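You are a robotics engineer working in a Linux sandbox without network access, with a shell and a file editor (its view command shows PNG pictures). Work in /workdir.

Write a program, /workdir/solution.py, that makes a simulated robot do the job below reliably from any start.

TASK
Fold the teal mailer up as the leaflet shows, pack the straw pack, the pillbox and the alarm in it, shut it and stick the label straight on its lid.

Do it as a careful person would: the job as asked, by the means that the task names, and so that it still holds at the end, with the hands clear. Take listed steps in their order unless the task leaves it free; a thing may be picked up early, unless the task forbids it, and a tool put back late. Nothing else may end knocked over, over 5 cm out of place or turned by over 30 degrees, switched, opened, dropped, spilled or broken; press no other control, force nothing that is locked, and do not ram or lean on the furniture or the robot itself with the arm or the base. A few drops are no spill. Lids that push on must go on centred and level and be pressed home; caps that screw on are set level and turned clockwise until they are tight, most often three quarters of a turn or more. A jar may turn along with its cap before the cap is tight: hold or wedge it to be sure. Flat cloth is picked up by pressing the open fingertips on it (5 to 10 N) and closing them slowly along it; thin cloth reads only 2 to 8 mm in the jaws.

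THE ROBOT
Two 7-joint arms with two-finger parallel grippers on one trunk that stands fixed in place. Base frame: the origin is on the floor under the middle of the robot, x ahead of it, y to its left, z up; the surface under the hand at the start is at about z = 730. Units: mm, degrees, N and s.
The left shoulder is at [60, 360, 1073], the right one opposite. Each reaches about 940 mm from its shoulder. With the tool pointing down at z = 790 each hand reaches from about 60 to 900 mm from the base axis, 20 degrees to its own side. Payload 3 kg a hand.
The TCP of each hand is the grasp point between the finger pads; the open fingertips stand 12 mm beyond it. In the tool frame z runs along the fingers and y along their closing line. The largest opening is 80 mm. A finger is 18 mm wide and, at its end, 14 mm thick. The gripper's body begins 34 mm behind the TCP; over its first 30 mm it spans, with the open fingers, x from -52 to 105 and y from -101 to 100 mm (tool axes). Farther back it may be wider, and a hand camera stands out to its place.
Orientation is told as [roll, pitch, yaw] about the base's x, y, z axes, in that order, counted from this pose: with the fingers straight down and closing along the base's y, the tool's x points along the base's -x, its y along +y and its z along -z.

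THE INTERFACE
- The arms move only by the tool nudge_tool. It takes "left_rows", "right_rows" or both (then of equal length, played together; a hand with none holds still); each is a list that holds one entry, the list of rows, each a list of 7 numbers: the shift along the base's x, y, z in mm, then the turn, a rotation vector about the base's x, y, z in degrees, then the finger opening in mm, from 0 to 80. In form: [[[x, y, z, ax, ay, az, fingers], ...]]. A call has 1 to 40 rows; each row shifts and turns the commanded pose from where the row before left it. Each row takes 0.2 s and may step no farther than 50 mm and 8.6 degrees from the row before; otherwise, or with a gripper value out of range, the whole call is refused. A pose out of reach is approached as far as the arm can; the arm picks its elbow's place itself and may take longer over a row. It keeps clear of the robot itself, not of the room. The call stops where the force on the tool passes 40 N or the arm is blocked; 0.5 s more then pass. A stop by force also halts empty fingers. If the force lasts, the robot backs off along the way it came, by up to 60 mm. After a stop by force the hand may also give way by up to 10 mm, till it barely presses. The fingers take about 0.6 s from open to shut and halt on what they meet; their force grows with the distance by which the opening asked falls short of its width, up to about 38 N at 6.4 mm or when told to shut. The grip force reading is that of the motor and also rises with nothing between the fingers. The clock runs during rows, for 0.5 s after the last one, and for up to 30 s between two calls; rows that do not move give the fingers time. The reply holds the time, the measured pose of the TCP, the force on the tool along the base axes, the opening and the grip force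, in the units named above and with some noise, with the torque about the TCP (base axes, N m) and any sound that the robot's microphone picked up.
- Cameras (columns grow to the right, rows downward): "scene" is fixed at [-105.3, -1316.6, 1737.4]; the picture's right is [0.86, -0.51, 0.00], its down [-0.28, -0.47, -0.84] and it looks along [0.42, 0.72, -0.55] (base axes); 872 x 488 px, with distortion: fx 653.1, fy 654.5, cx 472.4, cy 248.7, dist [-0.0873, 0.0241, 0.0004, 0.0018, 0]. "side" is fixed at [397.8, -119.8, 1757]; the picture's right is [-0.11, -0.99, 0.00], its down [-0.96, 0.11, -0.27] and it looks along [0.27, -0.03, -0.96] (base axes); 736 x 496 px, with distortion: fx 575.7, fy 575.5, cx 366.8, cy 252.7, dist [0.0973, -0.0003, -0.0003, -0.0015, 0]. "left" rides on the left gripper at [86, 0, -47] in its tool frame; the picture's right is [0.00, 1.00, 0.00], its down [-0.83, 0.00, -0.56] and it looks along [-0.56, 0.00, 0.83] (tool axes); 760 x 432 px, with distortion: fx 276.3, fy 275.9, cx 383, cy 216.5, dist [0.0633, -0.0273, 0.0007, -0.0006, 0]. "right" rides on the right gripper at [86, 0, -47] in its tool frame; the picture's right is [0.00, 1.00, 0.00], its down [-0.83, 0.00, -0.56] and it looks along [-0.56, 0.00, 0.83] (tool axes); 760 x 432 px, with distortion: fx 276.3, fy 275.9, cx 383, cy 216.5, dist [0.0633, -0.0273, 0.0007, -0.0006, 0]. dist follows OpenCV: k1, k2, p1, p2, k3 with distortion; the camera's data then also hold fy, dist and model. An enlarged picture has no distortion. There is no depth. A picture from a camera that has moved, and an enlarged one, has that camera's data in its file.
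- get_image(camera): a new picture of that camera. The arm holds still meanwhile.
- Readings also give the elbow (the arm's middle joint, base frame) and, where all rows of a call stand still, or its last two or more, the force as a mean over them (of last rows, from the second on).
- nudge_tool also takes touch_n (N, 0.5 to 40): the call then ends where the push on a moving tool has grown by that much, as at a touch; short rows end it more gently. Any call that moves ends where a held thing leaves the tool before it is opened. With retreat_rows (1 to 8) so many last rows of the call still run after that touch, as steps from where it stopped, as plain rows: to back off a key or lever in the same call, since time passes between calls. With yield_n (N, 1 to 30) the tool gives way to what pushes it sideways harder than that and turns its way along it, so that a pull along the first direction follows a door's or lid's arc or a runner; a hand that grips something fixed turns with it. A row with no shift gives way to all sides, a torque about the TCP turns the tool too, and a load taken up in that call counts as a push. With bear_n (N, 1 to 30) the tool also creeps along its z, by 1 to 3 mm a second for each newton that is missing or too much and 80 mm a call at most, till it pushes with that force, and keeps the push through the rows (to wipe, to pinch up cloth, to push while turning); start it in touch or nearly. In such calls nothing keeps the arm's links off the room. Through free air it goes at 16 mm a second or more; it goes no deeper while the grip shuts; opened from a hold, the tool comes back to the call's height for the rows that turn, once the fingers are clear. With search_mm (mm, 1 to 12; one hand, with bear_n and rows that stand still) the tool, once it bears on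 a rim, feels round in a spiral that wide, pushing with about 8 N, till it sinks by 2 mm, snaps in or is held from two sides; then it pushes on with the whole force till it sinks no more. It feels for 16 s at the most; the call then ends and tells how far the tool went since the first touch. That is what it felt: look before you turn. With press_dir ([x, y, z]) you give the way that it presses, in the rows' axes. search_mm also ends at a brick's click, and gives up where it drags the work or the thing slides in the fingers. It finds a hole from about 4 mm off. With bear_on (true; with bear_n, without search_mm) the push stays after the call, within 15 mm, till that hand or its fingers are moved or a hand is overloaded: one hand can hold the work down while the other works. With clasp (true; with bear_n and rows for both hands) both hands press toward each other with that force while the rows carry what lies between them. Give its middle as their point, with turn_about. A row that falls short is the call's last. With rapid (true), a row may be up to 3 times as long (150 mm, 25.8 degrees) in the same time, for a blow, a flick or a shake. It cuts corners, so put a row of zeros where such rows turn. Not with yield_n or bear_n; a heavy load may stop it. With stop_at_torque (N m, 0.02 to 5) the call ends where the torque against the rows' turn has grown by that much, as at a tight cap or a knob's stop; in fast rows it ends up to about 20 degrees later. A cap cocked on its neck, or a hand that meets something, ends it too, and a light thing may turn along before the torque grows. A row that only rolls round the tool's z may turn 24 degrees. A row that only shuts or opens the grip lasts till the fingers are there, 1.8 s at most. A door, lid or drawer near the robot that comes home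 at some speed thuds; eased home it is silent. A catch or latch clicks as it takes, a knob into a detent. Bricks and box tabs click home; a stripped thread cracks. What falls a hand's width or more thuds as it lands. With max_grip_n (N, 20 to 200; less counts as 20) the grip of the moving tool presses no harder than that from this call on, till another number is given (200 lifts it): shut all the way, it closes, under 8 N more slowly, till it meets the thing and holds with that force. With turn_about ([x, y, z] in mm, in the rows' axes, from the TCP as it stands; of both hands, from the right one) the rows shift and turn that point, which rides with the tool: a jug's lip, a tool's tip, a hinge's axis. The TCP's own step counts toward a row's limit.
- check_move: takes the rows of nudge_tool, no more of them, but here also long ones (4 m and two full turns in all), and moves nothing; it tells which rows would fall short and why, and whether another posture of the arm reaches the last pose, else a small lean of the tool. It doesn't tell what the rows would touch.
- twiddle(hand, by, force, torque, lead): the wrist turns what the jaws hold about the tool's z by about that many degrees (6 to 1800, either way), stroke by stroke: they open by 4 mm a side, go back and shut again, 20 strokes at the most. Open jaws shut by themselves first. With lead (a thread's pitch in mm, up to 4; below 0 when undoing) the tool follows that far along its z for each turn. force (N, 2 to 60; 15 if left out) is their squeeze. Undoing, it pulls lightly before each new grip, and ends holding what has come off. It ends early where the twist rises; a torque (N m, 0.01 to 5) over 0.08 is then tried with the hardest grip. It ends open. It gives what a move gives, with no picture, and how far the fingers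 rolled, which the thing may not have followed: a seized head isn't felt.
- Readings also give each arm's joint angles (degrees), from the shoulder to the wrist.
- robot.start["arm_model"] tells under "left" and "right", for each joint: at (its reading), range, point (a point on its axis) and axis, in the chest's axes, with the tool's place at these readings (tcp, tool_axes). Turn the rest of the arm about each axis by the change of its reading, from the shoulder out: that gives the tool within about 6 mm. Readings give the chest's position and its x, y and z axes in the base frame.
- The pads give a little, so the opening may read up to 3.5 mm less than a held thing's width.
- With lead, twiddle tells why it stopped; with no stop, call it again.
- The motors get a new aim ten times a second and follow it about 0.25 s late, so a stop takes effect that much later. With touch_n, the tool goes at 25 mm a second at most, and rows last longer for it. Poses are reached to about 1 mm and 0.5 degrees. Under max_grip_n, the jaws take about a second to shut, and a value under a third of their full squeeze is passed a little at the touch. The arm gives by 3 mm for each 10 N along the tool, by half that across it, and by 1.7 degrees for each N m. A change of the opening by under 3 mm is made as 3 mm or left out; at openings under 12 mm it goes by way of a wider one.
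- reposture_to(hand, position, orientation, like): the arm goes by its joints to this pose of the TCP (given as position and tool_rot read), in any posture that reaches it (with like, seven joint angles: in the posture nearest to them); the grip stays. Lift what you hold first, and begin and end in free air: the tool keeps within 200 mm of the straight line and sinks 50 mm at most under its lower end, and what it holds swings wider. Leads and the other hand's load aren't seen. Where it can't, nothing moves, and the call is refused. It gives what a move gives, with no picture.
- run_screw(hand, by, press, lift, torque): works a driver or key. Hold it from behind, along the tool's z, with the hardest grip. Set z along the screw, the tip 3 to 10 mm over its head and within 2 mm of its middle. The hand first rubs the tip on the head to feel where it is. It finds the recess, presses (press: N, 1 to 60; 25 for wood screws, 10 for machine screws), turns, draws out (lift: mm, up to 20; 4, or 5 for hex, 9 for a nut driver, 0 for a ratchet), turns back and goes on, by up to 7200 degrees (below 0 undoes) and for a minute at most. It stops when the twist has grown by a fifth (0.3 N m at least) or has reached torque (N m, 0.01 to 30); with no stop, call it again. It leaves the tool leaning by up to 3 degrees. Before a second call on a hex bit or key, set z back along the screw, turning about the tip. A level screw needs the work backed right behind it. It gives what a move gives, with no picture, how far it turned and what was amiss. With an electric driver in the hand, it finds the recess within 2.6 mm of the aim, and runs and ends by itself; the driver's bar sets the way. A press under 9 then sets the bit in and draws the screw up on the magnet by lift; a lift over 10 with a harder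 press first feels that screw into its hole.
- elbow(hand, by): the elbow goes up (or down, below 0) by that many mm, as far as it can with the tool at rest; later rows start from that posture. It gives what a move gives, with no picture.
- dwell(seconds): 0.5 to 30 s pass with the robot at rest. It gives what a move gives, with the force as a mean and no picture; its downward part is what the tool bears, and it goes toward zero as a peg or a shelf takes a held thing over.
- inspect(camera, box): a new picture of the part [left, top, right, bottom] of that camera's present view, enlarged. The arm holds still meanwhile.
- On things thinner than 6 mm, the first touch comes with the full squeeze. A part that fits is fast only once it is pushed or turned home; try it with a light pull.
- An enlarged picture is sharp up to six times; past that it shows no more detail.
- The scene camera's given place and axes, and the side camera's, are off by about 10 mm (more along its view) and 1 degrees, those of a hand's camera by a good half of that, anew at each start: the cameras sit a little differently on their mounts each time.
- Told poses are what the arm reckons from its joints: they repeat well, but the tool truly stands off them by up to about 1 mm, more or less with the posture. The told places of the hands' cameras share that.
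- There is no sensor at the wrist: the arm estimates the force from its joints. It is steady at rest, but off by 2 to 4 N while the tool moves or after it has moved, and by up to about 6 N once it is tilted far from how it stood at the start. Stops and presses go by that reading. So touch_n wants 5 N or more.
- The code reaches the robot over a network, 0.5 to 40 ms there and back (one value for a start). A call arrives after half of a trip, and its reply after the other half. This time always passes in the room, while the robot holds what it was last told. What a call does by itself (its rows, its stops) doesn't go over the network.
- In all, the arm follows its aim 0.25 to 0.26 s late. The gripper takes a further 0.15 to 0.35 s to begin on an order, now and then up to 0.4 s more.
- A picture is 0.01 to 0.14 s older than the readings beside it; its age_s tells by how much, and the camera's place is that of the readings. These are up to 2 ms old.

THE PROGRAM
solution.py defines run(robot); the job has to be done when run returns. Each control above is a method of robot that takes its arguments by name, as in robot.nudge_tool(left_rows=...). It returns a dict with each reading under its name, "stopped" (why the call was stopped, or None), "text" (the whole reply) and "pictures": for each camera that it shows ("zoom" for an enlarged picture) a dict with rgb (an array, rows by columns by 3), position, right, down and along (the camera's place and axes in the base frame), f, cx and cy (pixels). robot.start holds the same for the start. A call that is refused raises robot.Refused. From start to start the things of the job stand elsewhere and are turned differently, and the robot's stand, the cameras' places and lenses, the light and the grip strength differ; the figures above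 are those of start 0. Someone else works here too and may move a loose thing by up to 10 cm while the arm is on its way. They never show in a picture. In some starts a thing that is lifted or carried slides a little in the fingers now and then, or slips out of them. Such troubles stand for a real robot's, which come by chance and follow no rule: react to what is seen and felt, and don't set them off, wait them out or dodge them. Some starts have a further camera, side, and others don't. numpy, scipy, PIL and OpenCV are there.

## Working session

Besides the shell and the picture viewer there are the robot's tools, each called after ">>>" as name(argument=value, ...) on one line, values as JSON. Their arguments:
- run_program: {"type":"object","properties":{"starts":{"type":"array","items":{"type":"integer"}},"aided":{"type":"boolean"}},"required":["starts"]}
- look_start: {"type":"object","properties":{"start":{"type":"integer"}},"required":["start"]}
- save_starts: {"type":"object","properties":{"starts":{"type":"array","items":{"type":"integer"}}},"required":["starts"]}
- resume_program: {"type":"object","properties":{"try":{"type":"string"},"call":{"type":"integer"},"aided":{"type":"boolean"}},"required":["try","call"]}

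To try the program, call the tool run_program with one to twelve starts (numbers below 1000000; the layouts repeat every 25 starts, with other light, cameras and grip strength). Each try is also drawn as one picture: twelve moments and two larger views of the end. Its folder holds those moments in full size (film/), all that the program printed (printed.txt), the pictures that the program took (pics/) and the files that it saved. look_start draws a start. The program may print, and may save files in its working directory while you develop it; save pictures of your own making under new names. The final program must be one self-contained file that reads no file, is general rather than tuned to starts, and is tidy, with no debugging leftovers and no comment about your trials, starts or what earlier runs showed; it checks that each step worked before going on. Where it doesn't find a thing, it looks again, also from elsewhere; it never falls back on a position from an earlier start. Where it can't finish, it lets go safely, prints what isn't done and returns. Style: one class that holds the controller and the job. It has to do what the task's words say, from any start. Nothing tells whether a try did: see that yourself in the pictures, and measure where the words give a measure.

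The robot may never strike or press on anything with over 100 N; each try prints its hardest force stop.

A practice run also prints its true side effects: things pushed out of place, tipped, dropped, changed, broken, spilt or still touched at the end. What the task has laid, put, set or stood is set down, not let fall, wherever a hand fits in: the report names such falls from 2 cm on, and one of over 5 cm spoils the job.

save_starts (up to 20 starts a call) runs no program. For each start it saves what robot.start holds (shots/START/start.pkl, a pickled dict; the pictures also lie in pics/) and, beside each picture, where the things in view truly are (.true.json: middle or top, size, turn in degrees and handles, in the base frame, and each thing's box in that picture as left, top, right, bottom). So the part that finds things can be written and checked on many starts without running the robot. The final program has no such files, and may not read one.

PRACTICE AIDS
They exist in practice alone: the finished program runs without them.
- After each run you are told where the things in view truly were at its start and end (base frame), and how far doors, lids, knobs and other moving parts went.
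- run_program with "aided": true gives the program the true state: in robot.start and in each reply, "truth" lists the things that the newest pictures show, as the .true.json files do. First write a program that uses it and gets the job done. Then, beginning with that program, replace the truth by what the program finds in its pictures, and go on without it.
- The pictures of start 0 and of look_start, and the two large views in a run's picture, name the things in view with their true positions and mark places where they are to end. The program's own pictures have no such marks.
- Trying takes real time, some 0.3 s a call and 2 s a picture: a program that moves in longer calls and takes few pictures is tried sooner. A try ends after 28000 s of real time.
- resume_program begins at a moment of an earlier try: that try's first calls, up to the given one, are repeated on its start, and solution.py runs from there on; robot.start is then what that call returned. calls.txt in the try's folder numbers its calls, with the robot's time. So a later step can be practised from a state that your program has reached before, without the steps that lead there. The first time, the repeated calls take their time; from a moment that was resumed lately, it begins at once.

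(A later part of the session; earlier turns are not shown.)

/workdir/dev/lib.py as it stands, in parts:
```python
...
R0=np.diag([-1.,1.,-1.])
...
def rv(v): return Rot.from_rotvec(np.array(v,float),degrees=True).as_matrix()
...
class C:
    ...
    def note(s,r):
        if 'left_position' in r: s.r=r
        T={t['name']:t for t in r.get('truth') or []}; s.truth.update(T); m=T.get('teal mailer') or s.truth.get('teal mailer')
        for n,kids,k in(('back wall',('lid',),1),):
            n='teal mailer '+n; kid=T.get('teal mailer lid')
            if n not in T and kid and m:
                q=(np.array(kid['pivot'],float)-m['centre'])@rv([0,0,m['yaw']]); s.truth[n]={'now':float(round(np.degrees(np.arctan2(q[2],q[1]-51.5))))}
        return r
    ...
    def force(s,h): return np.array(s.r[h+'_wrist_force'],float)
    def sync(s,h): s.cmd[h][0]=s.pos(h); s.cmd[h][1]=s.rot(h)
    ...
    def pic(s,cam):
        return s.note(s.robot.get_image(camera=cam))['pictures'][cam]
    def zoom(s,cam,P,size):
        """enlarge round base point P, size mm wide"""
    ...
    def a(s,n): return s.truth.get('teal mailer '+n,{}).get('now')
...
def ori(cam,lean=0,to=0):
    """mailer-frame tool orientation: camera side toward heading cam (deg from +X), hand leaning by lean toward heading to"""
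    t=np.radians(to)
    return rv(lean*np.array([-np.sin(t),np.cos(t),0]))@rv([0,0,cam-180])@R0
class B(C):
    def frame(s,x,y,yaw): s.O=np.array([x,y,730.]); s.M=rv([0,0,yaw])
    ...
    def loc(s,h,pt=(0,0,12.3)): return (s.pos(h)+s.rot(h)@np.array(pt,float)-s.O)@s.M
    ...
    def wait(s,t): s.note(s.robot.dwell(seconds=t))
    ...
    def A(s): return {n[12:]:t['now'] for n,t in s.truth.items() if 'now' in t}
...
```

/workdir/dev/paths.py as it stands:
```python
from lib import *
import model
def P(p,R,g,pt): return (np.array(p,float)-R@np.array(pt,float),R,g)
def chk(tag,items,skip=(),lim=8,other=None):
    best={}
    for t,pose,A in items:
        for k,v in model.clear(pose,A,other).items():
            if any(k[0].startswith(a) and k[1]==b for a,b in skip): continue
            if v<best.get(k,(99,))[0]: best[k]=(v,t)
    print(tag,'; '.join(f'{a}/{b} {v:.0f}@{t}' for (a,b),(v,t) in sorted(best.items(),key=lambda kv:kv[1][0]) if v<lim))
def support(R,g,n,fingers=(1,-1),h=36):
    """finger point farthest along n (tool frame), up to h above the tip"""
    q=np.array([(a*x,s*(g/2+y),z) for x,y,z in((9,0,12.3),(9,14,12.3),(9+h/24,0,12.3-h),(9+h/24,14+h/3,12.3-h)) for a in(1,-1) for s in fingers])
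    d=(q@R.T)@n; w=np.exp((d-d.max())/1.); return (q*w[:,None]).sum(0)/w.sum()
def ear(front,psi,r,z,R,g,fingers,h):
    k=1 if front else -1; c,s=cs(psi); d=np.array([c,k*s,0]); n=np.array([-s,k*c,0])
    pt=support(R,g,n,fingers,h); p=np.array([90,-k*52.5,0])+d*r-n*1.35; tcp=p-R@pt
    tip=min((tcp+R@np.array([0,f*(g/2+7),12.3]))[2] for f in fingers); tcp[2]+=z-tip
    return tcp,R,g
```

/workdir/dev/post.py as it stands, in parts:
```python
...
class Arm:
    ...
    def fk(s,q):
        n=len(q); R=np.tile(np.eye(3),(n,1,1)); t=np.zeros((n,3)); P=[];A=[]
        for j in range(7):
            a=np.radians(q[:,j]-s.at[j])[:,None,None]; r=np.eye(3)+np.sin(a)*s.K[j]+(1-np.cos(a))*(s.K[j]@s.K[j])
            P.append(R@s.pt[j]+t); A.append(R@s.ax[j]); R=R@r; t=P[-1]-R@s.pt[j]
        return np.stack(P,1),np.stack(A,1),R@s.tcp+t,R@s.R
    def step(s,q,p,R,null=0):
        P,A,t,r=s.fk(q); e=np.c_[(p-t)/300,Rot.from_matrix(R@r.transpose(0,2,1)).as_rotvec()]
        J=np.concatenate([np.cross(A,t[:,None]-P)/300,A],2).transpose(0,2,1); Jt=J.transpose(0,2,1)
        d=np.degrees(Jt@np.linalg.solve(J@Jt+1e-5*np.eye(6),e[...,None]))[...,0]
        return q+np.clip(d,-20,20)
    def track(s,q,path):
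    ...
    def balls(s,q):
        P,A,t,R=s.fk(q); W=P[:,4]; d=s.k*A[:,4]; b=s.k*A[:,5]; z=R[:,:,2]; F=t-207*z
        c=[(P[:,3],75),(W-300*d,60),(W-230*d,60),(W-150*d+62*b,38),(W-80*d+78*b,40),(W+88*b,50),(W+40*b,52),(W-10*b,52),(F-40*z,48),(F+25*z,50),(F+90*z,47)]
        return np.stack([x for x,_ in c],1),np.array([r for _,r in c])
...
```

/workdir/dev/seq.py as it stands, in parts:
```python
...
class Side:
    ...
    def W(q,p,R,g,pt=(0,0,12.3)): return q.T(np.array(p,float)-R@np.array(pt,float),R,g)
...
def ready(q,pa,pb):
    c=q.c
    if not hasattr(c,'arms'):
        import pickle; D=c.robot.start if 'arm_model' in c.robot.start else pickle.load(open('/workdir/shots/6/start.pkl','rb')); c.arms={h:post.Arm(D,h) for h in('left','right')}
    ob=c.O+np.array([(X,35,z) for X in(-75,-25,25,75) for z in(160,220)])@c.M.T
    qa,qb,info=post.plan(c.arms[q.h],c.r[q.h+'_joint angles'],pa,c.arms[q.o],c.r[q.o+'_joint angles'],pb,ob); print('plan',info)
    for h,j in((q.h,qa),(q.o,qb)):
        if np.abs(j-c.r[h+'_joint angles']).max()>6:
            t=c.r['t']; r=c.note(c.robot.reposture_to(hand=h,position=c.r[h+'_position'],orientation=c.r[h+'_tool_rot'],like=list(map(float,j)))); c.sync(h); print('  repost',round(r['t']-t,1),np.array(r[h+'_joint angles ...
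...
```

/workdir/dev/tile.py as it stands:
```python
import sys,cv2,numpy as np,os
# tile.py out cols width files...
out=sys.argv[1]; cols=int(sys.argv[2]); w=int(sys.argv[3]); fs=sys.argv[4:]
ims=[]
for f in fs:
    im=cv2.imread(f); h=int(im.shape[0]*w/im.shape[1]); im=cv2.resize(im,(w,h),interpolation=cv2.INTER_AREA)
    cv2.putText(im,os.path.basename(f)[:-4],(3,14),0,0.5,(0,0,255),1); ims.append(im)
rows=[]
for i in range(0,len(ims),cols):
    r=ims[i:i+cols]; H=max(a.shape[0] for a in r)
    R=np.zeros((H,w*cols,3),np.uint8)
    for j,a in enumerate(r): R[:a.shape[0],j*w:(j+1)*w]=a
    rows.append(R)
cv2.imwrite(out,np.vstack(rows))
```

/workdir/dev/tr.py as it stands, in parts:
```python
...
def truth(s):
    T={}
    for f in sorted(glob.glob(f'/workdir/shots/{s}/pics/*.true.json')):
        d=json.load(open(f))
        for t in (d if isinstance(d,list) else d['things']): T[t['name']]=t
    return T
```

View /workdir/pics/t.png

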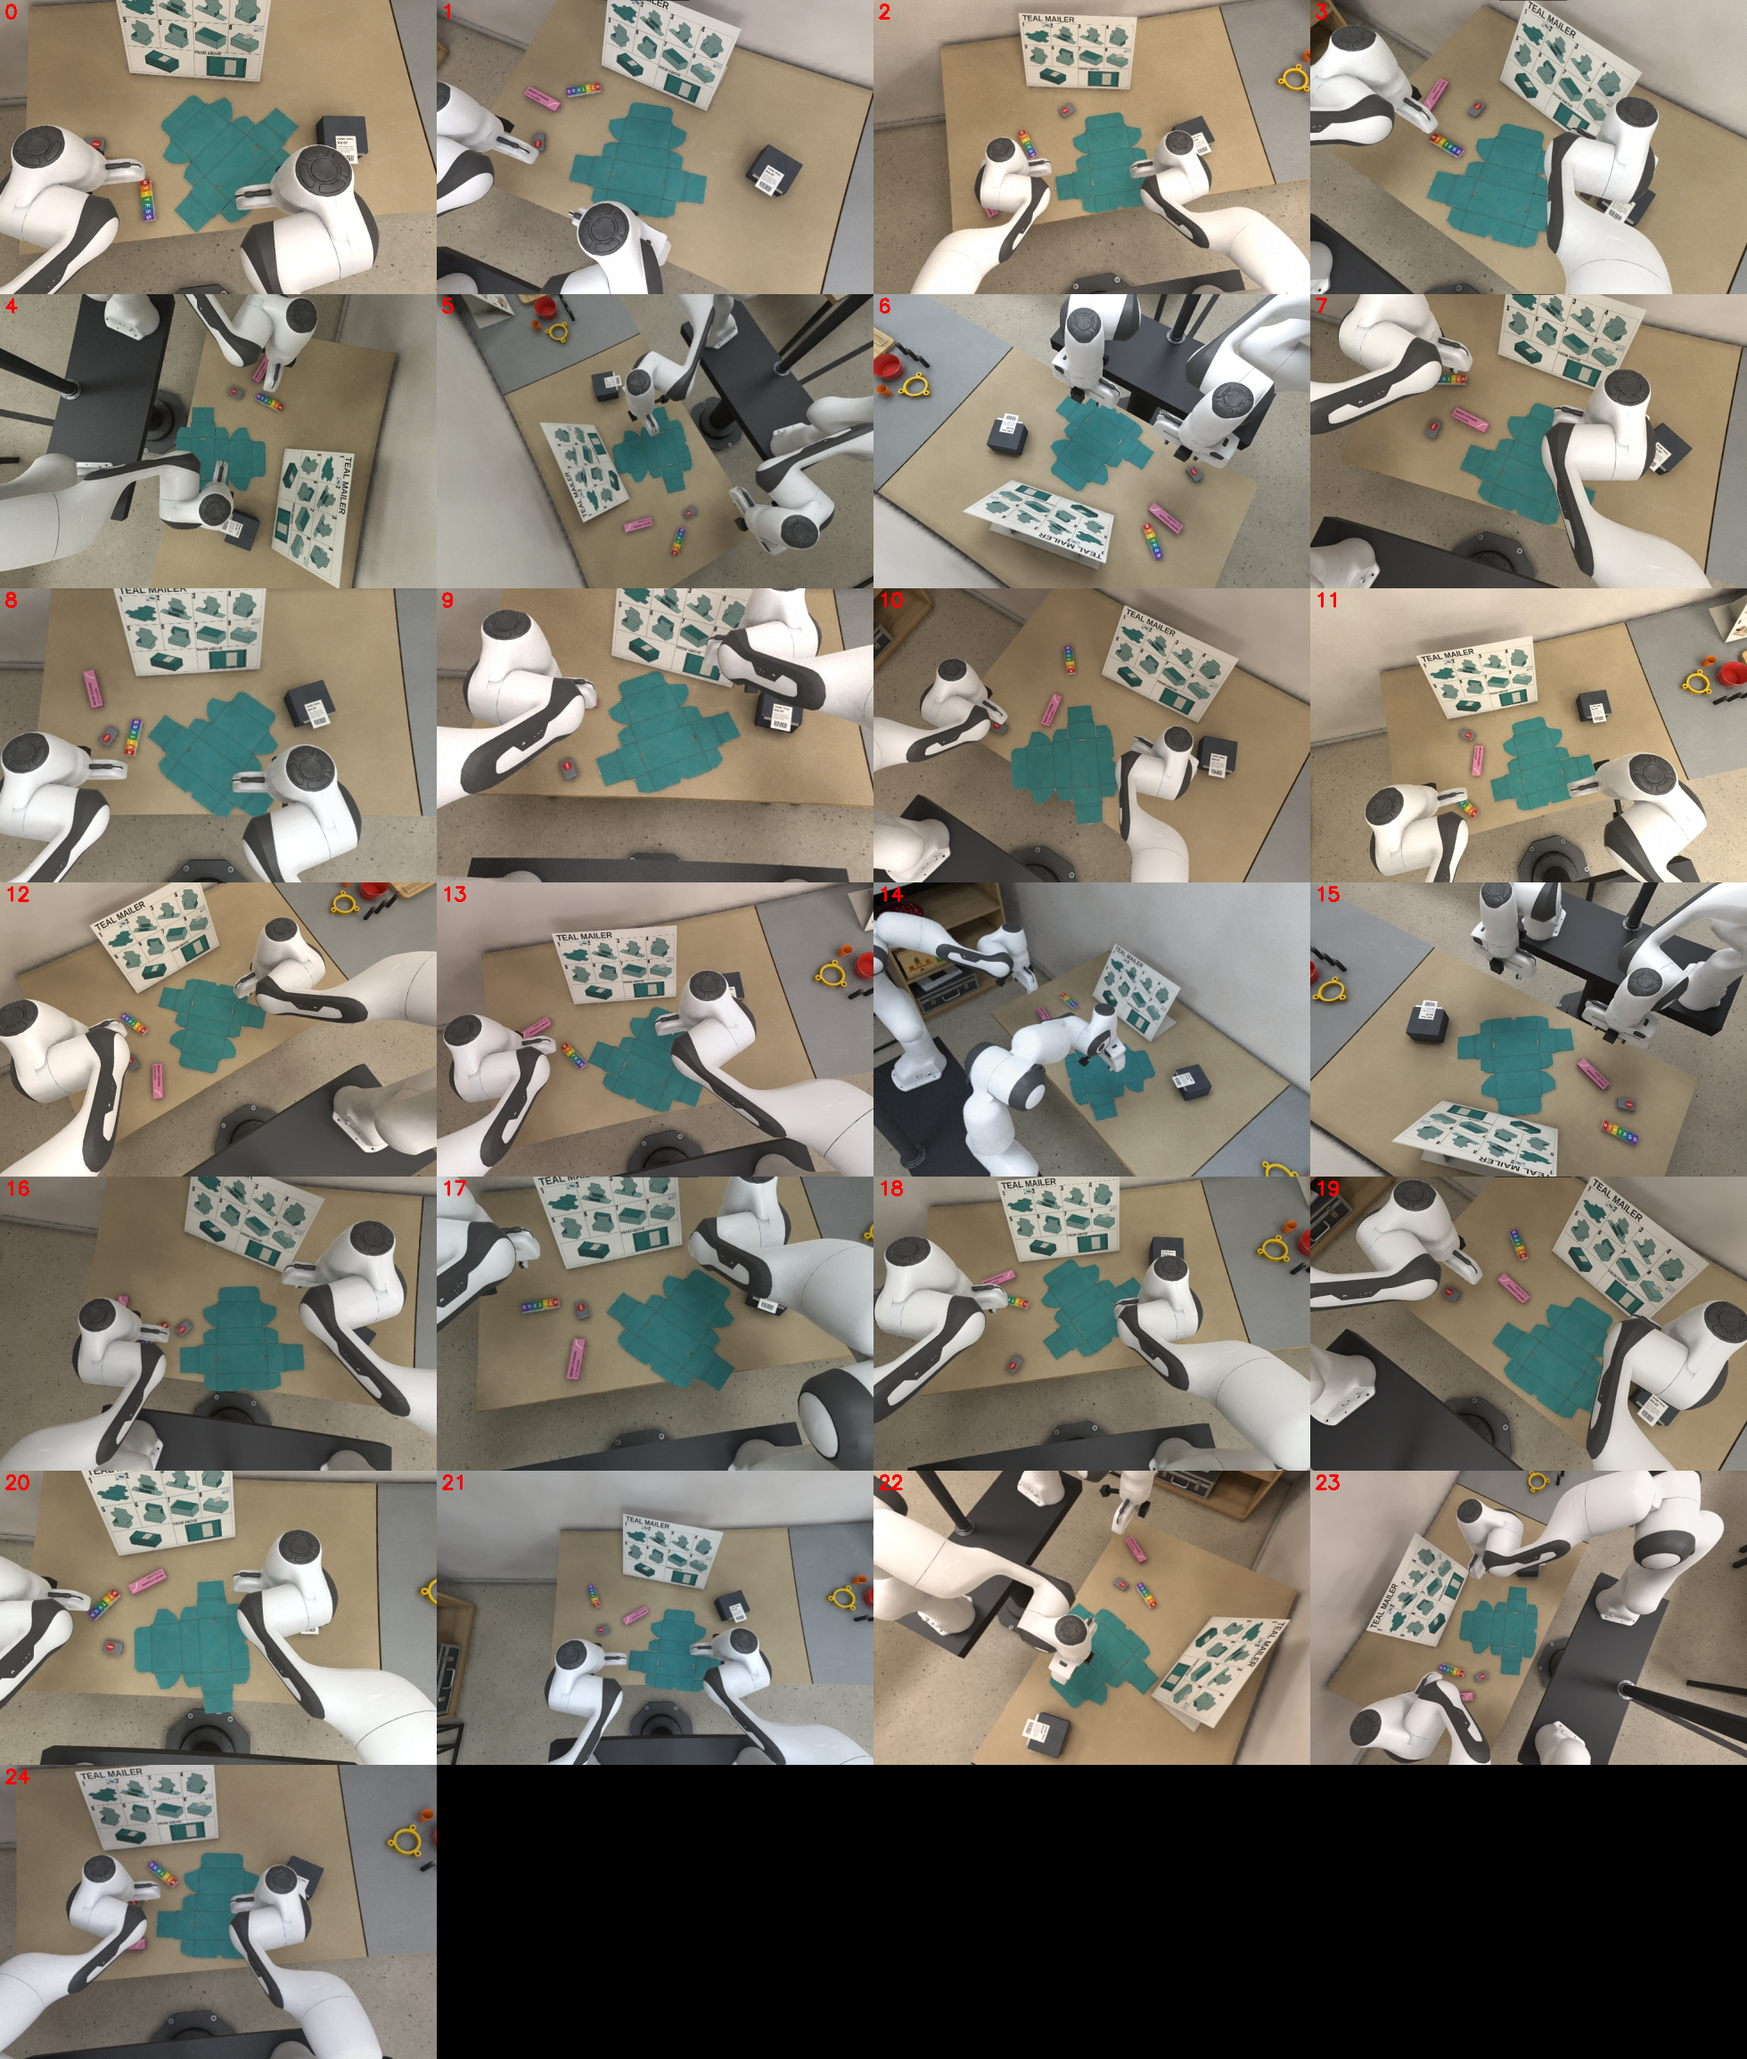

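```bash
cd /workdir; cat dev/off.py; cat > dev/t_lab.py <<'E'
from lib import *
import post,pickle,json,glob
D=pickle.load(open('/workdir/shots/6/start.pkl','rb')); A={h:post.Arm(D,h) for h in('left','right')}
print(A['right'].lim.T, A['right'].at); print(A['right'].pt,A['right'].ax,A['right'].tcp)
rng=np.random.default_rng(0)
def sols(a,p,R,n=150):
    q=rng.uniform(a.lim[:,0]+15,a.lim[:,1]-15,(n,7)); q[:,1]=rng.uniform(-40,60,n); q[:,2]*=.6; q[:,0]*=.6
    for i in range(40): q=np.clip(a.step(q,p,R),a.lim[:,0]+1,a.lim[:,1]-1)
    P,_,t,r=a.fk(q); ok=(np.linalg.norm(t-p,axis=1)<1)&(np.abs(r-R).max((1,2))<.01)
    q=q[ok]; m=np.minimum(q-a.lim[:,0],a.lim[:,1]-q).min(1); C,r=a.balls(q); zl=(C[:,:,2]-r).min(1)-730
    return q,m,zl
for s in(6,16,23,17,22,14,10,'box'):
    if s=='box': L=dict(centre=[490,-20,800],yaw=-90)
    else: L=[t for f in glob.glob(f'/workdir/shots/{s}/pics/*.true.json') for t in json.load(open(f))['things'] if t['name']=='label'][0]
    M=rv([0,0,L['yaw']])
    for lean in(55,40,25):
        R=M@ori(0,lean,-90); p=np.array(L['centre'])+M@[0,-28,0]-12.3*R[:,2]
        q,m,zl=sols(A['right'],p,R)
        for name,k in(('nat',(np.abs(q[:,4])<70)&(zl>30)&(np.abs(q[:,2])<70)),('flip',(np.abs(q[:,4])>=70)&(zl>30)&(np.abs(q[:,2])<70))):
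            if k.any(): i=np.argmax(m*k); print(s,lean,name,q[i].round(),m[i].round(),zl[i].round())
E
cd dev; python t_lab.py; python - <<'E'
import json,numpy as np
c=json.load(open('/workdir/runs/056_start6/pics/418_zoom.json')); print(c)
from lib import *
def bp(u,v,z):
    d=np.array(c['along'])+(u-c['cx'])/c['f']*np.array(c['right'])+(v-c['cy'])/c['f']*np.array(c['down']); p=np.array(c['position']); return ((p+d*(z-p[2])/d[2])-[622,-354,805])@rv([0,0,-68])
import cv2; W=cv2.imread('/workdir/runs/056_start6/pics/418_zoom.png').shape[1]/760
for u,v in((272,44),(554,44),(297,311),(521,311),(177,137),(181,163),(142,166),(680,166)): print(bp(u*W,v*W,805))
E
```

```text
from seq import *
from paths import chk,P
import post,pickle,model
D=pickle.load(open('/workdir/shots/6/start.pkl','rb')); L,Rr=post.Arm(D,'left'),post.Arm(D,'right'); M=rv([0,0,-90]); T=(0,0,12.3)
def oplan(pa,pb,x=490,y=0,ob=None,z=150):
    W=lambda ps:[(np.array([x,y,730])+M@p,M@R) for p,R,g in ps]
    qr=Rr.track(np.array([Rr.at]),W([P((250,-10,z),ori(0),0,T)]))[-1,0]; ql=L.track(np.array([L.at]),W([P((-250,-10,z),ori(180),0,T)]))[-1,0]
    if ob is not None: ob=np.array([x,y,730])+np.array(ob)@M.T
    return post.plan(Rr,qr,W(pa),L,ql,W(pb),ob)[2]
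TRAY={'front wall':89,'back wall':89,**{f'{s} {n}':90 for s in('left','right') for n in('front ear','back ear','outer wall','wall top','inner wall')}}
[[-164.  -99. -164.    6. -164.  -33. -209.]
 [ 164.   99.  164.  174.  164.  179.  119.]] [ 22.6  -7.5  10.8 127.    1.7  60.5  32.5]
[[  60.1 -360.  1073. ]
 [  60.1 -360.  1073. ]
 [  21.8 -375.9 1386.3]
 [  90.  -330.8 1396.9]
 [ 404.9 -127.6 1279.5]
 [ 404.9 -127.6 1279.5]
 [ 479.2  -80.3 1172.5]] [[ 0.   0.   1. ]
 [-0.4  0.9  0. ]
 [-0.1 -0.1  1. ]
 [-0.5  0.8 -0. ]
 [ 0.7  0.5 -0.5]
 [-0.5  0.8  0. ]
 [-0.   0.  -1. ]] [ 479.2  -80.2 1072.5]
6 55 flip [-19.  24.  14. 136. 144.  35.  99.] 20.0 102.0
6 40 nat [ -52.   42.   45.  146.    2.  -29. -137.] 4.0 127.0
6 40 flip [ -81.   65.   61.  131. -130.   19.  -32.] 34.0 115.0
6 25 nat [ -26.   28.   33.  135.   69.   -6. -181.] 27.0 145.0
6 25 flip [-66.  44.  51. 132. -93.  14. -50.] 42.0 145.0
16 55 nat [115.  77. -67. 167. -25. -27.  34.] 6.0 102.0
16 55 flip [  98.   35.  -66.  155. -120.   23.  100.] 19.0 102.0
16 40 nat [ 88.  39. -49. 167.  24. -27. -35.] 6.0 114.0
16 40 flip [ 111.   60.  -57.  151.  128.    9. -121.] 23.0 127.0
16 25 nat [ 63.  20. -29. 162.  53. -16. -77.] 12.0 145.0
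16 25 flip [  75.   28.  -41.  144.  132.   -7. -154.] 26.0 145.0
23 55 flip [-93.  39.  66. 153. 139.  22.  64.] 21.0 102.0
23 40 flip [-107.   63.   61.  151. -137.   17.  -44.] 23.0 113.0
23 25 nat [ -47.   18.   24.  163.  -37.  -20. -104.] 11.0 145.0
23 25 flip [-55.  22.  50. 143. 140.  -3.  94.] 24.0 145.0
17 55 flip [ -61.   22.   45.  153. -155.   49.   67.] 9.0 102.0
17 40 flip [ -80.   29.   58.  148. -140.   35.   42.] 24.0 127.0
17 25 nat [ 18.  22. -30. 157.  -3. -19. -64.] 14.0 145.0
17 25 flip [ -20.   18.   -3.  138. -121.    3.   38.] 36.0 145.0
22 55 nat [-102.   75.   68.  144.   20.  -26. -195.] 7.0 102.0
22 55 flip [-91.  52.  60. 126. 133.   8.  71.] 31.0 102.0
22 40 nat [ -81.   43.   44.  142.  -20.  -18. -132.] 15.0 127.0
22 40 flip [ -99.   62.   56.  128. -112.    8.  -58.] 37.0 115.0
22 25 nat [-77.  38.  41. 134. -58.   3. -90.] 36.0 145.0
22 25 flip [-87.  44.  49. 132. -74.  11. -80.] 42.0 145.0
14 55 nat [ 31.  65. -42. 103.  -0. -25. -42.] 8.0 49.0
14 55 flip [ -10.   49.    5.   90. -133.   19.   50.] 31.0 102.0
14 40 nat [  26.   58.  -28.   93.   66.   -1. -117.] 32.0 127.0
14 40 flip [-23.  51.  18.  91. -95.  17.   4.] 48.0 127.0
14 25 nat [-12.  48.   7.  92. -36.  18. -44.] 51.0 145.0
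14 25 flip [-36.  57.  37.  89. -71.  33. -28.] 42.0 145.0
10 55 nat [ -45.   67.   49.  110.    2.  -24. -149.] 9.0 102.0
10 55 flip [ -54.   76.   55.   89. -142.    3.  -18.] 22.0 60.0
10 40 nat [-36.  56.  30.  99. -68.  -3. -67.] 30.0 119.0
10 40 flip [-43.  61.  39.  97. -82.   4. -60.] 37.0 116.0
10 25 nat [  16.   46.  -17.   97.   56.   22. -154.] 53.0 145.0
10 25 flip [  30.   51.  -34.   96.   72.   30. -160.] 48.0 145.0
box 55 nat [123.  73. -66. 146. -18. -20.  17.] 13.0 97.0
box 55 flip [  85.   30.  -36.  135. -114.   30.   77.] 39.0 97.0
box 40 nat [107.  47. -55. 145.  -0. -14. -21.] 19.0 115.0
box 40 flip [  79.   29.  -37.  132. -104.   13.   61.] 42.0 122.0
box 25 nat [105.  43. -49. 135.  70.   9. -90.] 39.0 140.0
box 25 flip [  1.  29.  38. 133. -90.  30.  25.] 41.0 140.0
{'position': [488.3, -409.5, 940.6], 'right': [-0.3744, 0.9273, 0.0061], 'down': [0.7714, 0.3077, 0.5571], 'along': [0.5146, 0.2132, -0.8305], 'f': 870.1, 'cx': 391.8, 'cy': 16.5, 'age_s': 0.096}
[ 23.5 -47.6   0. ]
[-30.6 -47.3   0. ]
[23.6 32.1  0. ]
[-30.8  32.5   0. ]
[ 44.9 -24.    0. ]
[ 45.1 -16.8   0. ]
[ 53.4 -16.    0. ]
[-60.7 -15.3   0. ]
```

```bash
cd /workdir; cat >> dev/seq.py <<'E'

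def arms(c):
    if not hasattr(c,'arms'):
        import pickle; D=c.robot.start if 'arm_model' in c.robot.start else pickle.load(open('/workdir/shots/6/start.pkl','rb')); c.arms={h:post.Arm(D,h) for h in('left','right')}
    return c.arms
def jump(c,h,path,n=200):
    """best posture for a path, reached by joints"""
    a=arms(c)[h]; rng=np.random.default_rng(0); p,R,g=path[0]; q0=np.array(c.r[h+'_joint angles'])
    q=rng.uniform(a.lim[:,0]+15,a.lim[:,1]-15,(n,7)); q[:,1]=rng.uniform(-40,60,n); q[:,2]*=.6; q[:,0]*=.6
    for i in range(40): q=np.clip(a.step(q,p,R),a.lim[:,0]+1,a.lim[:,1]-1)
    P,_,t,r=a.fk(q); q=q[(np.linalg.norm(t-p,axis=1)<1)&(np.abs(r-R).max((1,2))<.01)]
    T=a.track(q,path); m=np.minimum(T-a.lim[:,0],a.lim[:,1]-T).min((0,2)); C,r=a.balls(T.reshape(-1,7)); zl=(C[:,:,2]-r).min(1).reshape(T.shape[:2]).min(0)-730
    sc=np.minimum(m,25)*3+np.minimum(zl,100)*.5-.15*np.abs(q-q0)[:,:5].sum(1)-.5*np.maximum(np.abs(q[:,2])-55,0); i=sc.argmax(); print('jump',q[i].round(),m[i].round(),zl[i].round())
    e=Rot.from_matrix(R@R0).as_euler('xyz',degrees=True); t=c.r['t']
    r=c.note(c.robot.reposture_to(hand=h,position=list(map(float,p)),orientation=list(map(float,e)),like=list(map(float,q[i])))); c.sync(h); print('  repost',round(r['t']-t,1),np.array(r[h+'_joint angles'])-q[i],r['stopped'] or '')
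E
cat > solution.py <<'E'
import sys,time; sys.path.insert(0,'/workdir/dev')
from seq import *
def run(robot):
    c=B(robot); c.frame(622,-354,-68)
    def lab(tag):
        c.pic('left'); t=c.truth['label']; print(tag,c.r['t'],c.loc('right'),c.force('right')@c.M,c.r['right_gripper_width'],(np.array(t['centre'])-c.O)@c.M,t['yaw'],t['tilt'],t['size'],t['foot_top_z'])
    try:
        lean=45; R=ori(0,lean,-90); P=lambda y,z,g,R=R:c.W((0,y,75+z),R,g)
        c.m(left=c.W((-150,-30,150),ori(180,25,180),80))
        path=[P(-90,90,26),P(-55,5,26),P(-27,0,26),P(-27,60,0)]
        c.m(right=c.W((0,-90,200),ori(0),26)); jump(c,'right',path)
        c.m(right=path[1],v=20); c.m(right=path[2],v=5); lab('in')
        c.m(right=[P(-27,0,0)]*5); lab('shut')
        for y,z in((-25,12),(-18,30),(-5,50),(5,70),(5,110)):
            c.m(right=P(y,z,0),v=4); lab('peel')
        c.wait(2); lab('free'); c.pic('right')
    except Abort: c.pic('scene')
E
```

```text
(no output)
```

>>> resume_program(try="055_start6", call=345, aided=true)

```text
start 6: the program ran to its end; ended at 773 s after 8 calls; force stops 1, the hardest at 40 N; side effects: kit label is still touched; picture: runs/057_start6/film.png
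truly, at the start (base frame, mm): teal mailer middle [420.0, -37.0, 731.0], turned -94.0 degrees; straw pack middle [598.0, 343.0, 738.0], turned -98.0 degrees; teal mailer inside top [424.0, -38.0, 733.0], turned -94.0 degrees; pillbox middle [693.0, 340.0, 738.0], turned 52.0 degrees; alarm middle [385.0, 362.0, 737.0], turned -114.0 degrees; label middle [622.0, -354.0, 805.0], turned -68.0 degrees; teal mailer left inner wall middle [432.0, 156.0, 731.0], turned to -0.0 degrees (shut 90.0, open 0.0); teal mailer back wall middle [503.0, -43.0, 731.0], turned to -0.0 degrees (shut 90.0, open 0.0); teal mailer right back ear middle [494.0, -155.0, 731.0], turned to 0.0 degrees (shut 90.0, open 0.0); teal mailer left wall top middle [430.0, 122.0, 731.0], turned to -0.0 degrees (shut 90.0, open 0.0); teal mailer right outer wall middle [412.0, -162.0, 731.0], turned to -0.0 degrees (shut 90.0, open 0.0); teal mailer lid middle [584.0, -48.0, 731.0], turned to -0.0 degrees (shut 90.0, open 0.0); teal mailer right lid wing middle [577.0, -153.0, 731.0], turned to 0.0 degrees (shut 90.0, open 0.0); teal mailer left outer wall middle [428.0, 87.0, 731.0], turned to -0.0 degrees (shut 90.0, open 0.0); teal mailer right wall top middle [410.0, -197.0, 731.0], turned to -0.0 degrees (shut 90.0, open 0.0); teal mailer front wall middle [337.0, -32.0, 731.0], turned to 0.0 degrees (shut 90.0, open 0.0)
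truly, at the end (base frame, mm): teal mailer middle [496.0, -11.0, 731.0], turned -91.0 degrees; label middle [622.0, -354.0, 818.0], turned -68.0 degrees; label feeder middle [664.0, -337.0, 767.0], turned -68.0 degrees; teal mailer right wall top middle [495.0, -101.0, 794.0], turned to 94.1 degrees (shut 90.0, open 0.0); teal mailer right outer wall middle [495.0, -104.0, 763.0], turned to 89.6 degrees (shut 90.0, open 0.0); teal mailer right inner wall middle [495.0, -97.0, 763.0], turned to 85.2 degrees (shut 90.0, open 0.0); teal mailer right lid wing middle [497.0, -89.0, 771.0], turned to 100.0 degrees (shut 90.0, open 0.0); teal mailer lid middle [497.0, -11.0, 793.0], turned to 90.2 degrees (shut 90.0, open 0.0); teal mailer back wall middle [547.0, -11.0, 763.0], turned to 91.1 degrees (shut 90.0, open 0.0); teal mailer tuck flap middle [447.0, -10.0, 764.0], turned to 89.4 degrees (shut 90.0, open 0.0); teal mailer front wall middle [444.0, -10.0, 763.0], turned to 89.2 degrees (shut 90.0, open 0.0); teal mailer left wall top middle [497.0, 79.0, 795.0], turned to 88.4 degrees (shut 90.0, open 0.0); teal mailer left inner wall middle [497.0, 75.0, 764.0], turned to 91.0 degrees (shut 90.0, open 0.0); teal mailer left outer wall middle [497.0, 83.0, 763.0], turned to 89.6 degrees (shut 90.0, open 0.0); leaflet middle [837.0, -2.0, 863.0], turned -76.0 degrees
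truly, parts that move: teal mailer left inner wall turns from 90 (shut) to 0 (open) degrees: -0 at the start, -0 to 91 on the way, 91 at the end; teal mailer back wall turns from 90 (shut) to 0 (open) degrees: -0 at the start, -0 to 91.1 on the way, 91.1 at the end; teal mailer right back ear turns from 90 (shut) to 0 (open) degrees: 0 at the start, 0 to 0 on the way, 0 at the end; teal mailer left wall top turns from 90 (shut) to 0 (open) degrees: -0 at the start, -0 to 88.4 on the way, 88.4 at the end; teal mailer right outer wall turns from 90 (shut) to 0 (open) degrees: -0 at the start, -0 to 89.6 on the way, 89.6 at the end; teal mailer lid turns from 90 (shut) to 0 (open) degrees: -0 at the start, -0 to 90.2 on the way, 90.2 at the end; teal mailer right lid wing turns from 90 (shut) to 0 (open) degrees: 0 at the start, 0 to 100 on the way, 100 at the end; teal mailer left outer wall turns from 90 (shut) to 0 (open) degrees: -0 at the start, -0 to 89.6 on the way, 89.6 at the end
   gap 20 j7 body
jump [-103.   60.   75.  146. -124.   17.  -40.] 22.0 93.0
  repost 4.6 [ 0.4 -1.1 -0.2 -0.3 -0.8 -1.   1.4] 
in 771.6 [  0.8 -26.9  74.9] [ 3.  -2.  -0.6] 26.1 [ 0.  0. 75.] -68.0 0 [55.0, 80.0, 0.0] [805.0, 806.0]
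STOP stopped in row 1 (right hand): the force on the tool passed its limit at 40 N (the reading [31.0, 41.5, 21.1, 97.4, -12.0, 19.9, -13.1] [-88.4, 76.0, 64.6, 133.0, -138.3, 23.1, -36.2]
```

```bash
cd /workdir; ls runs/057_start6/pics runs/057_start6/film; tail -12 runs/057_start6/calls.txt | cut -c1-400; python dev/tile.py pics/t.png 2 760 runs/057_start6/pics/*.png $(ls runs/057_start6/film/*.png | tail -2)
```

```text
runs/057_start6/film:
00_757s.png
01_757s.png
02_757s.png
03_773s.png
04_773s.png
05_773s.png
06_773s.png
07_773s.png
08_773s.png
09_773s.png
10_773s.png
11_773s.png

runs/057_start6/pics:
421_left.json
421_left.png
423_scene.json
423_scene.png
342 754.3 s nudge_tool
343 755.6 s nudge_tool
344 756.9 s nudge_tool
345 758.8 s nudge_tool
346 761.7 s nudge_tool
347 763.8 s nudge_tool
348 768.4 s reposture_to
349 769.9 s nudge_tool
350 771.6 s nudge_tool
351 771.6 s get_image
352 772.7 s nudge_tool
353 772.7 s get_image
```

View /workdir/pics/t.png

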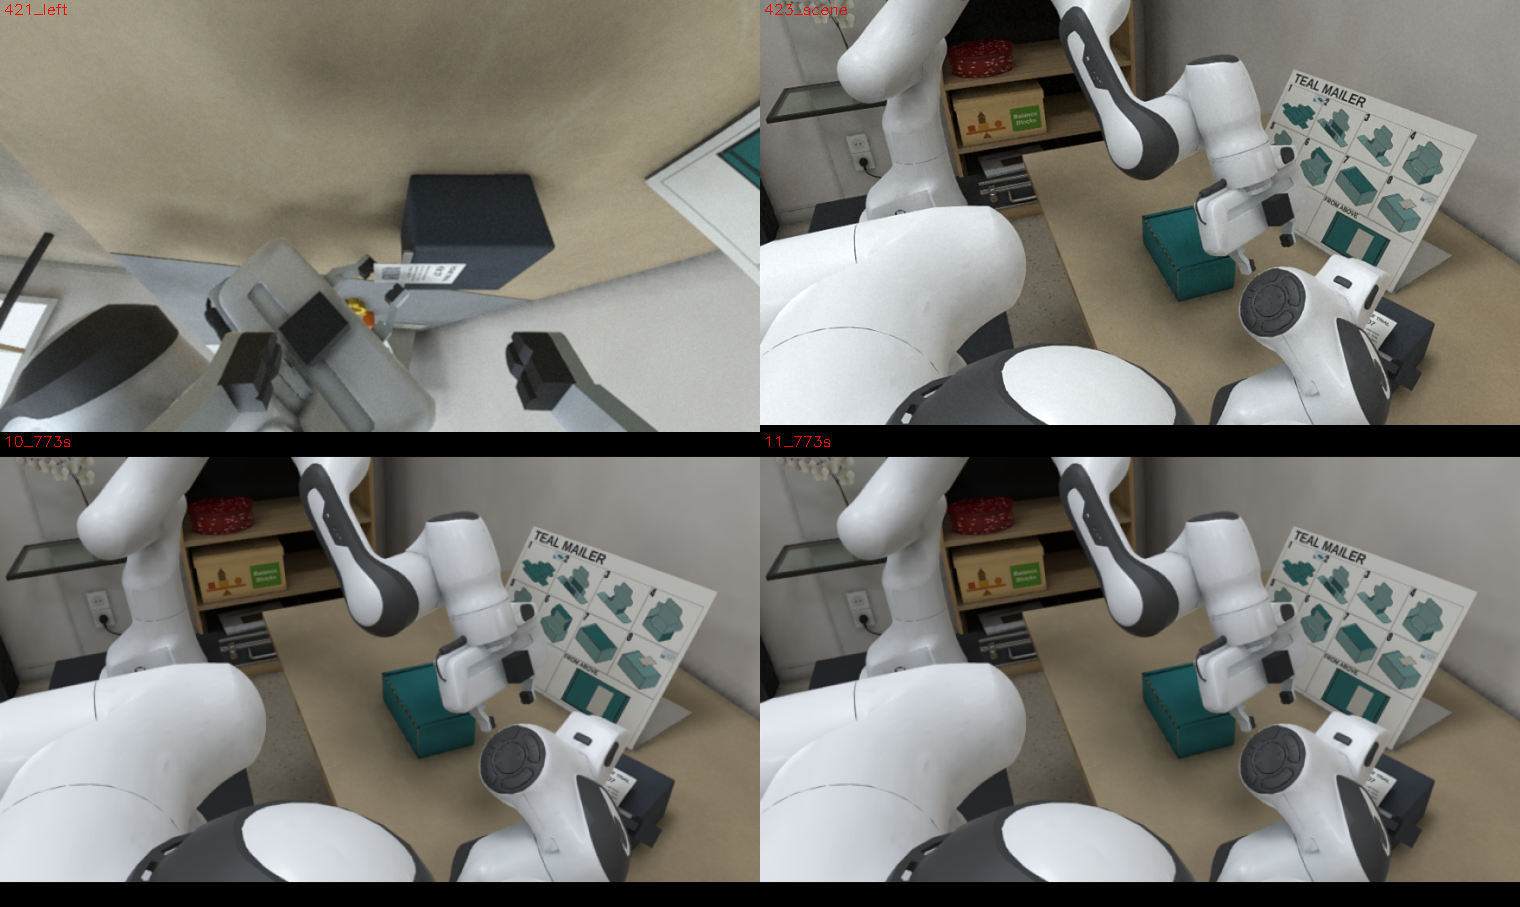

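```bash
cd /workdir; cat > solution.py <<'E'
import sys,time; sys.path.insert(0,'/workdir/dev')
from seq import *
def run(robot):
    c=B(robot); c.frame(622,-354,-68); print(robot.start['text'][:900])
    def lab(tag):
        c.zoom('left',c.O+c.M@[0,-10,85],170); t=c.truth['label']; print(tag,c.r['t'],c.loc('right'),c.force('right')@c.M,c.r['right_gripper_width'],(np.array(t['centre'])-c.O)@c.M,t['yaw'],t['tilt'],t['size'],t['foot_top_z'])
    try:
        lean=45; R=ori(0,lean,-90); P=lambda y,z,g,R=R:c.W((0,y,75+z),R,g)
        c.m(left=c.W((-130,10,100),ori(180,35,180),80),v=15); lab('now'); c.pic('right')
        c.m(right=[(None,None,0)]*4,ok=True); lab('shut')
        for y,z in((-25,12),(-18,30),(-5,50),(5,70),(5,110)):
            c.m(right=P(y,z,0),v=4); lab('peel')
        c.wait(2); lab('free'); c.pic('right')
    except Abort: c.pic('scene')
E
```

```text
(no output)
```

>>> resume_program(try="057_start6", call=352, aided=true)

```text
start 6: the program ran to its end; ended at 787 s after 18 calls; force stops 1, the hardest at 40 N; side effects: kit label is still touched; picture: runs/058_start6/film.png
truly, at the start (base frame, mm): teal mailer middle [420.0, -37.0, 731.0], turned -94.0 degrees; straw pack middle [598.0, 343.0, 738.0], turned -98.0 degrees; teal mailer inside top [424.0, -38.0, 733.0], turned -94.0 degrees; pillbox middle [693.0, 340.0, 738.0], turned 52.0 degrees; alarm middle [385.0, 362.0, 737.0], turned -114.0 degrees; label middle [622.0, -354.0, 805.0], turned -68.0 degrees; teal mailer left inner wall middle [432.0, 156.0, 731.0], turned to -0.0 degrees (shut 90.0, open 0.0); teal mailer back wall middle [503.0, -43.0, 731.0], turned to -0.0 degrees (shut 90.0, open 0.0); teal mailer right back ear middle [494.0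, -155.0, 731.0], turned to 0.0 degrees (shut 90.0, open 0.0); teal mailer left wall top middle [430.0, 122.0, 731.0], turned to -0.0 degrees (shut 90.0, open 0.0); teal mailer right outer wall middle [412.0, -162.0, 731.0], turned to -0.0 degrees (shut 90.0, open 0.0); teal mailer lid middle [584.0, -48.0, 731.0], turned to -0.0 degrees (shut 90.0, open 0.0); teal mailer right lid wing middle [577.0, -153.0, 731.0], turned to 0.0 degrees (shut 90.0, open 0.0); teal mailer left outer wall middle [428.0, 87.0, 731.0], turned to -0.0 degrees (shut 90.0, open 0.0); teal mailer right wall top middle [410.0, -197.0, 731.0], turned to -0.0 degrees (shut 90.0, open 0.0); teal mailer front wall middle [337.0, -32.0, 731.0], turned to 0.0 degrees (shut 90.0, open 0.0)
truly, at the end (base frame, mm): teal mailer middle [496.0, -11.0, 731.0], turned -91.0 degrees; label middle [644.0, -345.0, 884.0], turned -67.0 degrees; teal mailer right wall top middle [495.0, -101.0, 794.0], turned to 94.1 degrees (shut 90.0, open 0.0); label feeder middle [664.0, -337.0, 767.0], turned -68.0 degrees; teal mailer right outer wall middle [495.0, -104.0, 763.0], turned to 89.6 degrees (shut 90.0, open 0.0); teal mailer right inner wall middle [495.0, -97.0, 763.0], turned to 85.2 degrees (shut 90.0, open 0.0); teal mailer right lid wing middle [497.0, -89.0, 771.0], turned to 100.0 degrees (shut 90.0, open 0.0); teal mailer back wall middle [547.0, -11.0, 763.0], turned to 91.1 degrees (shut 90.0, open 0.0); teal mailer lid middle [497.0, -11.0, 793.0], turned to 90.2 degrees (shut 90.0, open 0.0); teal mailer tuck flap middle [447.0, -10.0, 764.0], turned to 89.4 degrees (shut 90.0, open 0.0); teal mailer front wall middle [444.0, -10.0, 763.0], turned to 89.2 degrees (shut 90.0, open 0.0);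 teal mailer left lid wing middle [498.0, 69.0, 770.0], turned to 96.0 degrees (shut 90.0, open 0.0); teal mailer left wall top middle [497.0, 79.0, 795.0], turned to 88.4 degrees (shut 90.0, open 0.0); teal mailer left inner wall middle [497.0, 75.0, 764.0], turned to 91.0 degrees (shut 90.0, open 0.0); teal mailer left outer wall middle [497.0, 83.0, 763.0], turned to 89.6 degrees (shut 90.0, open 0.0); teal mailer left front ear middle [468.0, 80.0, 762.0], turned to 89.4 degrees (shut 90.0, open 0.0)
truly, parts that move: teal mailer left inner wall turns from 90 (shut) to 0 (open) degrees: -0 at the start, -0 to 91 on the way, 91 at the end; teal mailer back wall turns from 90 (shut) to 0 (open) degrees: -0 at the start, -0 to 91.1 on the way, 91.1 at the end; teal mailer right back ear turns from 90 (shut) to 0 (open) degrees: 0 at the start, 0 to 0 on the way, 0 at the end; teal mailer left wall top turns from 90 (shut) to 0 (open) degrees: -0 at the start, -0 to 88.4 on the way, 88.4 at the end; teal mailer right outer wall turns from 90 (shut) to 0 (open) degrees: -0 at the start, -0 to 89.6 on the way, 89.6 at the end; teal mailer lid turns from 90 (shut) to 0 (open) degrees: -0 at the start, -0 to 90.2 on the way, 90.2 at the end; teal mailer right lid wing turns from 90 (shut) to 0 (open) degrees: 0 at the start, 0 to 100 on the way, 100 at the end; teal mailer left outer wall turns from 90 (shut) to 0 (open) degrees: -0 at the start, -0 to 89.6 on the way, 89.6 at the end
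t: 772.7
left_position: [535.1, -221.4, 890.2]
left_tool_rot: [0.1, -25.2, -67.9]
left_wrist_force: [-0.8, 0.5, 0.8]
left_mean force: [0.07, 1.42, 1.06]
left_ft_torque: [-0.16, -0.21, 0.0]
left_gripper_width: 79.9
left_grasp_force: 0.0
left_joint angles: [31.0, 41.5, 21.1, 97.4, -12.0, 19.9, -13.1]
left_elbow: [273.9, 197.1, 1259.0]
right_position: [588.1, -368.2, 820.4]
right_tool_rot: [-46.2, 0.0, 112.2]
right_wrist_force: [1.2, -2.2, 14.1]
right_mean force: [-3.03, -4.58, -0.17]
right_ft_torque: [0.27, -0.58, -0.25]
right_gripper_width: 2.3
right_grasp_force: 40.9
right_joint angles: [-88.4, 76.0, 64.6, 133.0, -138.3, 23.1, -36.2]
right_elbow: [143.0, -672.9, 1115.0]
right joints allow a turn about the tool's z of: [170.0, -220.0]
chest position: [-0.1, 0.1, 1073.0]
chest axes: [[1.0, 0.0001, 0.0003], [-0.0001, 1.0, -0.0001], [-0.0003, 0.0001, 1.0]]
stops so far: 1, the hardest at 40 
now 774.2 [  0.1 -27.9  82.9] [ 2.2  2.2 16.5] 1.7 [-0.4 -0.9 90. ] -68.0 34 [55.0, 80.0, 0.0] [805.0, 835.0]
shut 775.6 [  0.  -28.   82.8] [ 2.3  1.4 16.1] 2.0 [-0.4 -0.9 90. ] -68.0 34 [55.0, 80.0, 0.0] [805.0, 835.0]
peel 776.5 [ -0.1 -25.3  86.4] [ 3.1  0.  13.8] 0.3 [-0.7 -1.9 93. ] -67.0 44 [55.0, 80.0, 0.0] [805.0, 842.0]
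peel 778.1 [ -0.3 -18.7  98.6] [ 0.6 -2.7 -1.8] 0.3 [-0.3  9.8 90. ] -67.0 19 [55.0, 80.0, 0.0] [805.0, 836.0]
peel 779.8 [  0.3  -5.7 118.1] [ 0.5 -2.8 -0.6] 0.3 [  0.3  19.3 100. ] -67.0 38 [55.0, 80.0, 0.0] [805.0, 855.0]
peel 781.5 [  0.    4.1 138. ] [ 0.4 -3.3 -0.8] 0.3 [ -0.7  25.1 114. ] -67.0 49 [55.0, 80.0, 0.0] [814.0, 875.0]
peel 784.1 [  0.2   3.4 177.4] [-0.  -2.2 -1.1] 0.3 [ -0.1  23.8 154. ] -67.0 50 [55.0, 80.0, 0.0] [854.0, 914.0]
free 786.6 [  0.1   3.6 177.4] [-0.  -2.2 -1.3] 0.3 [ -0.1  23.8 154. ] -67.0 50 [55.0, 80.0, 0.0] [853.0, 914.0]
```

```bash
cd /workdir; python dev/tile.py pics/t.png 3 560 $(ls runs/058_start6/pics/*.png | head -12)
```

```text
(no output)
```

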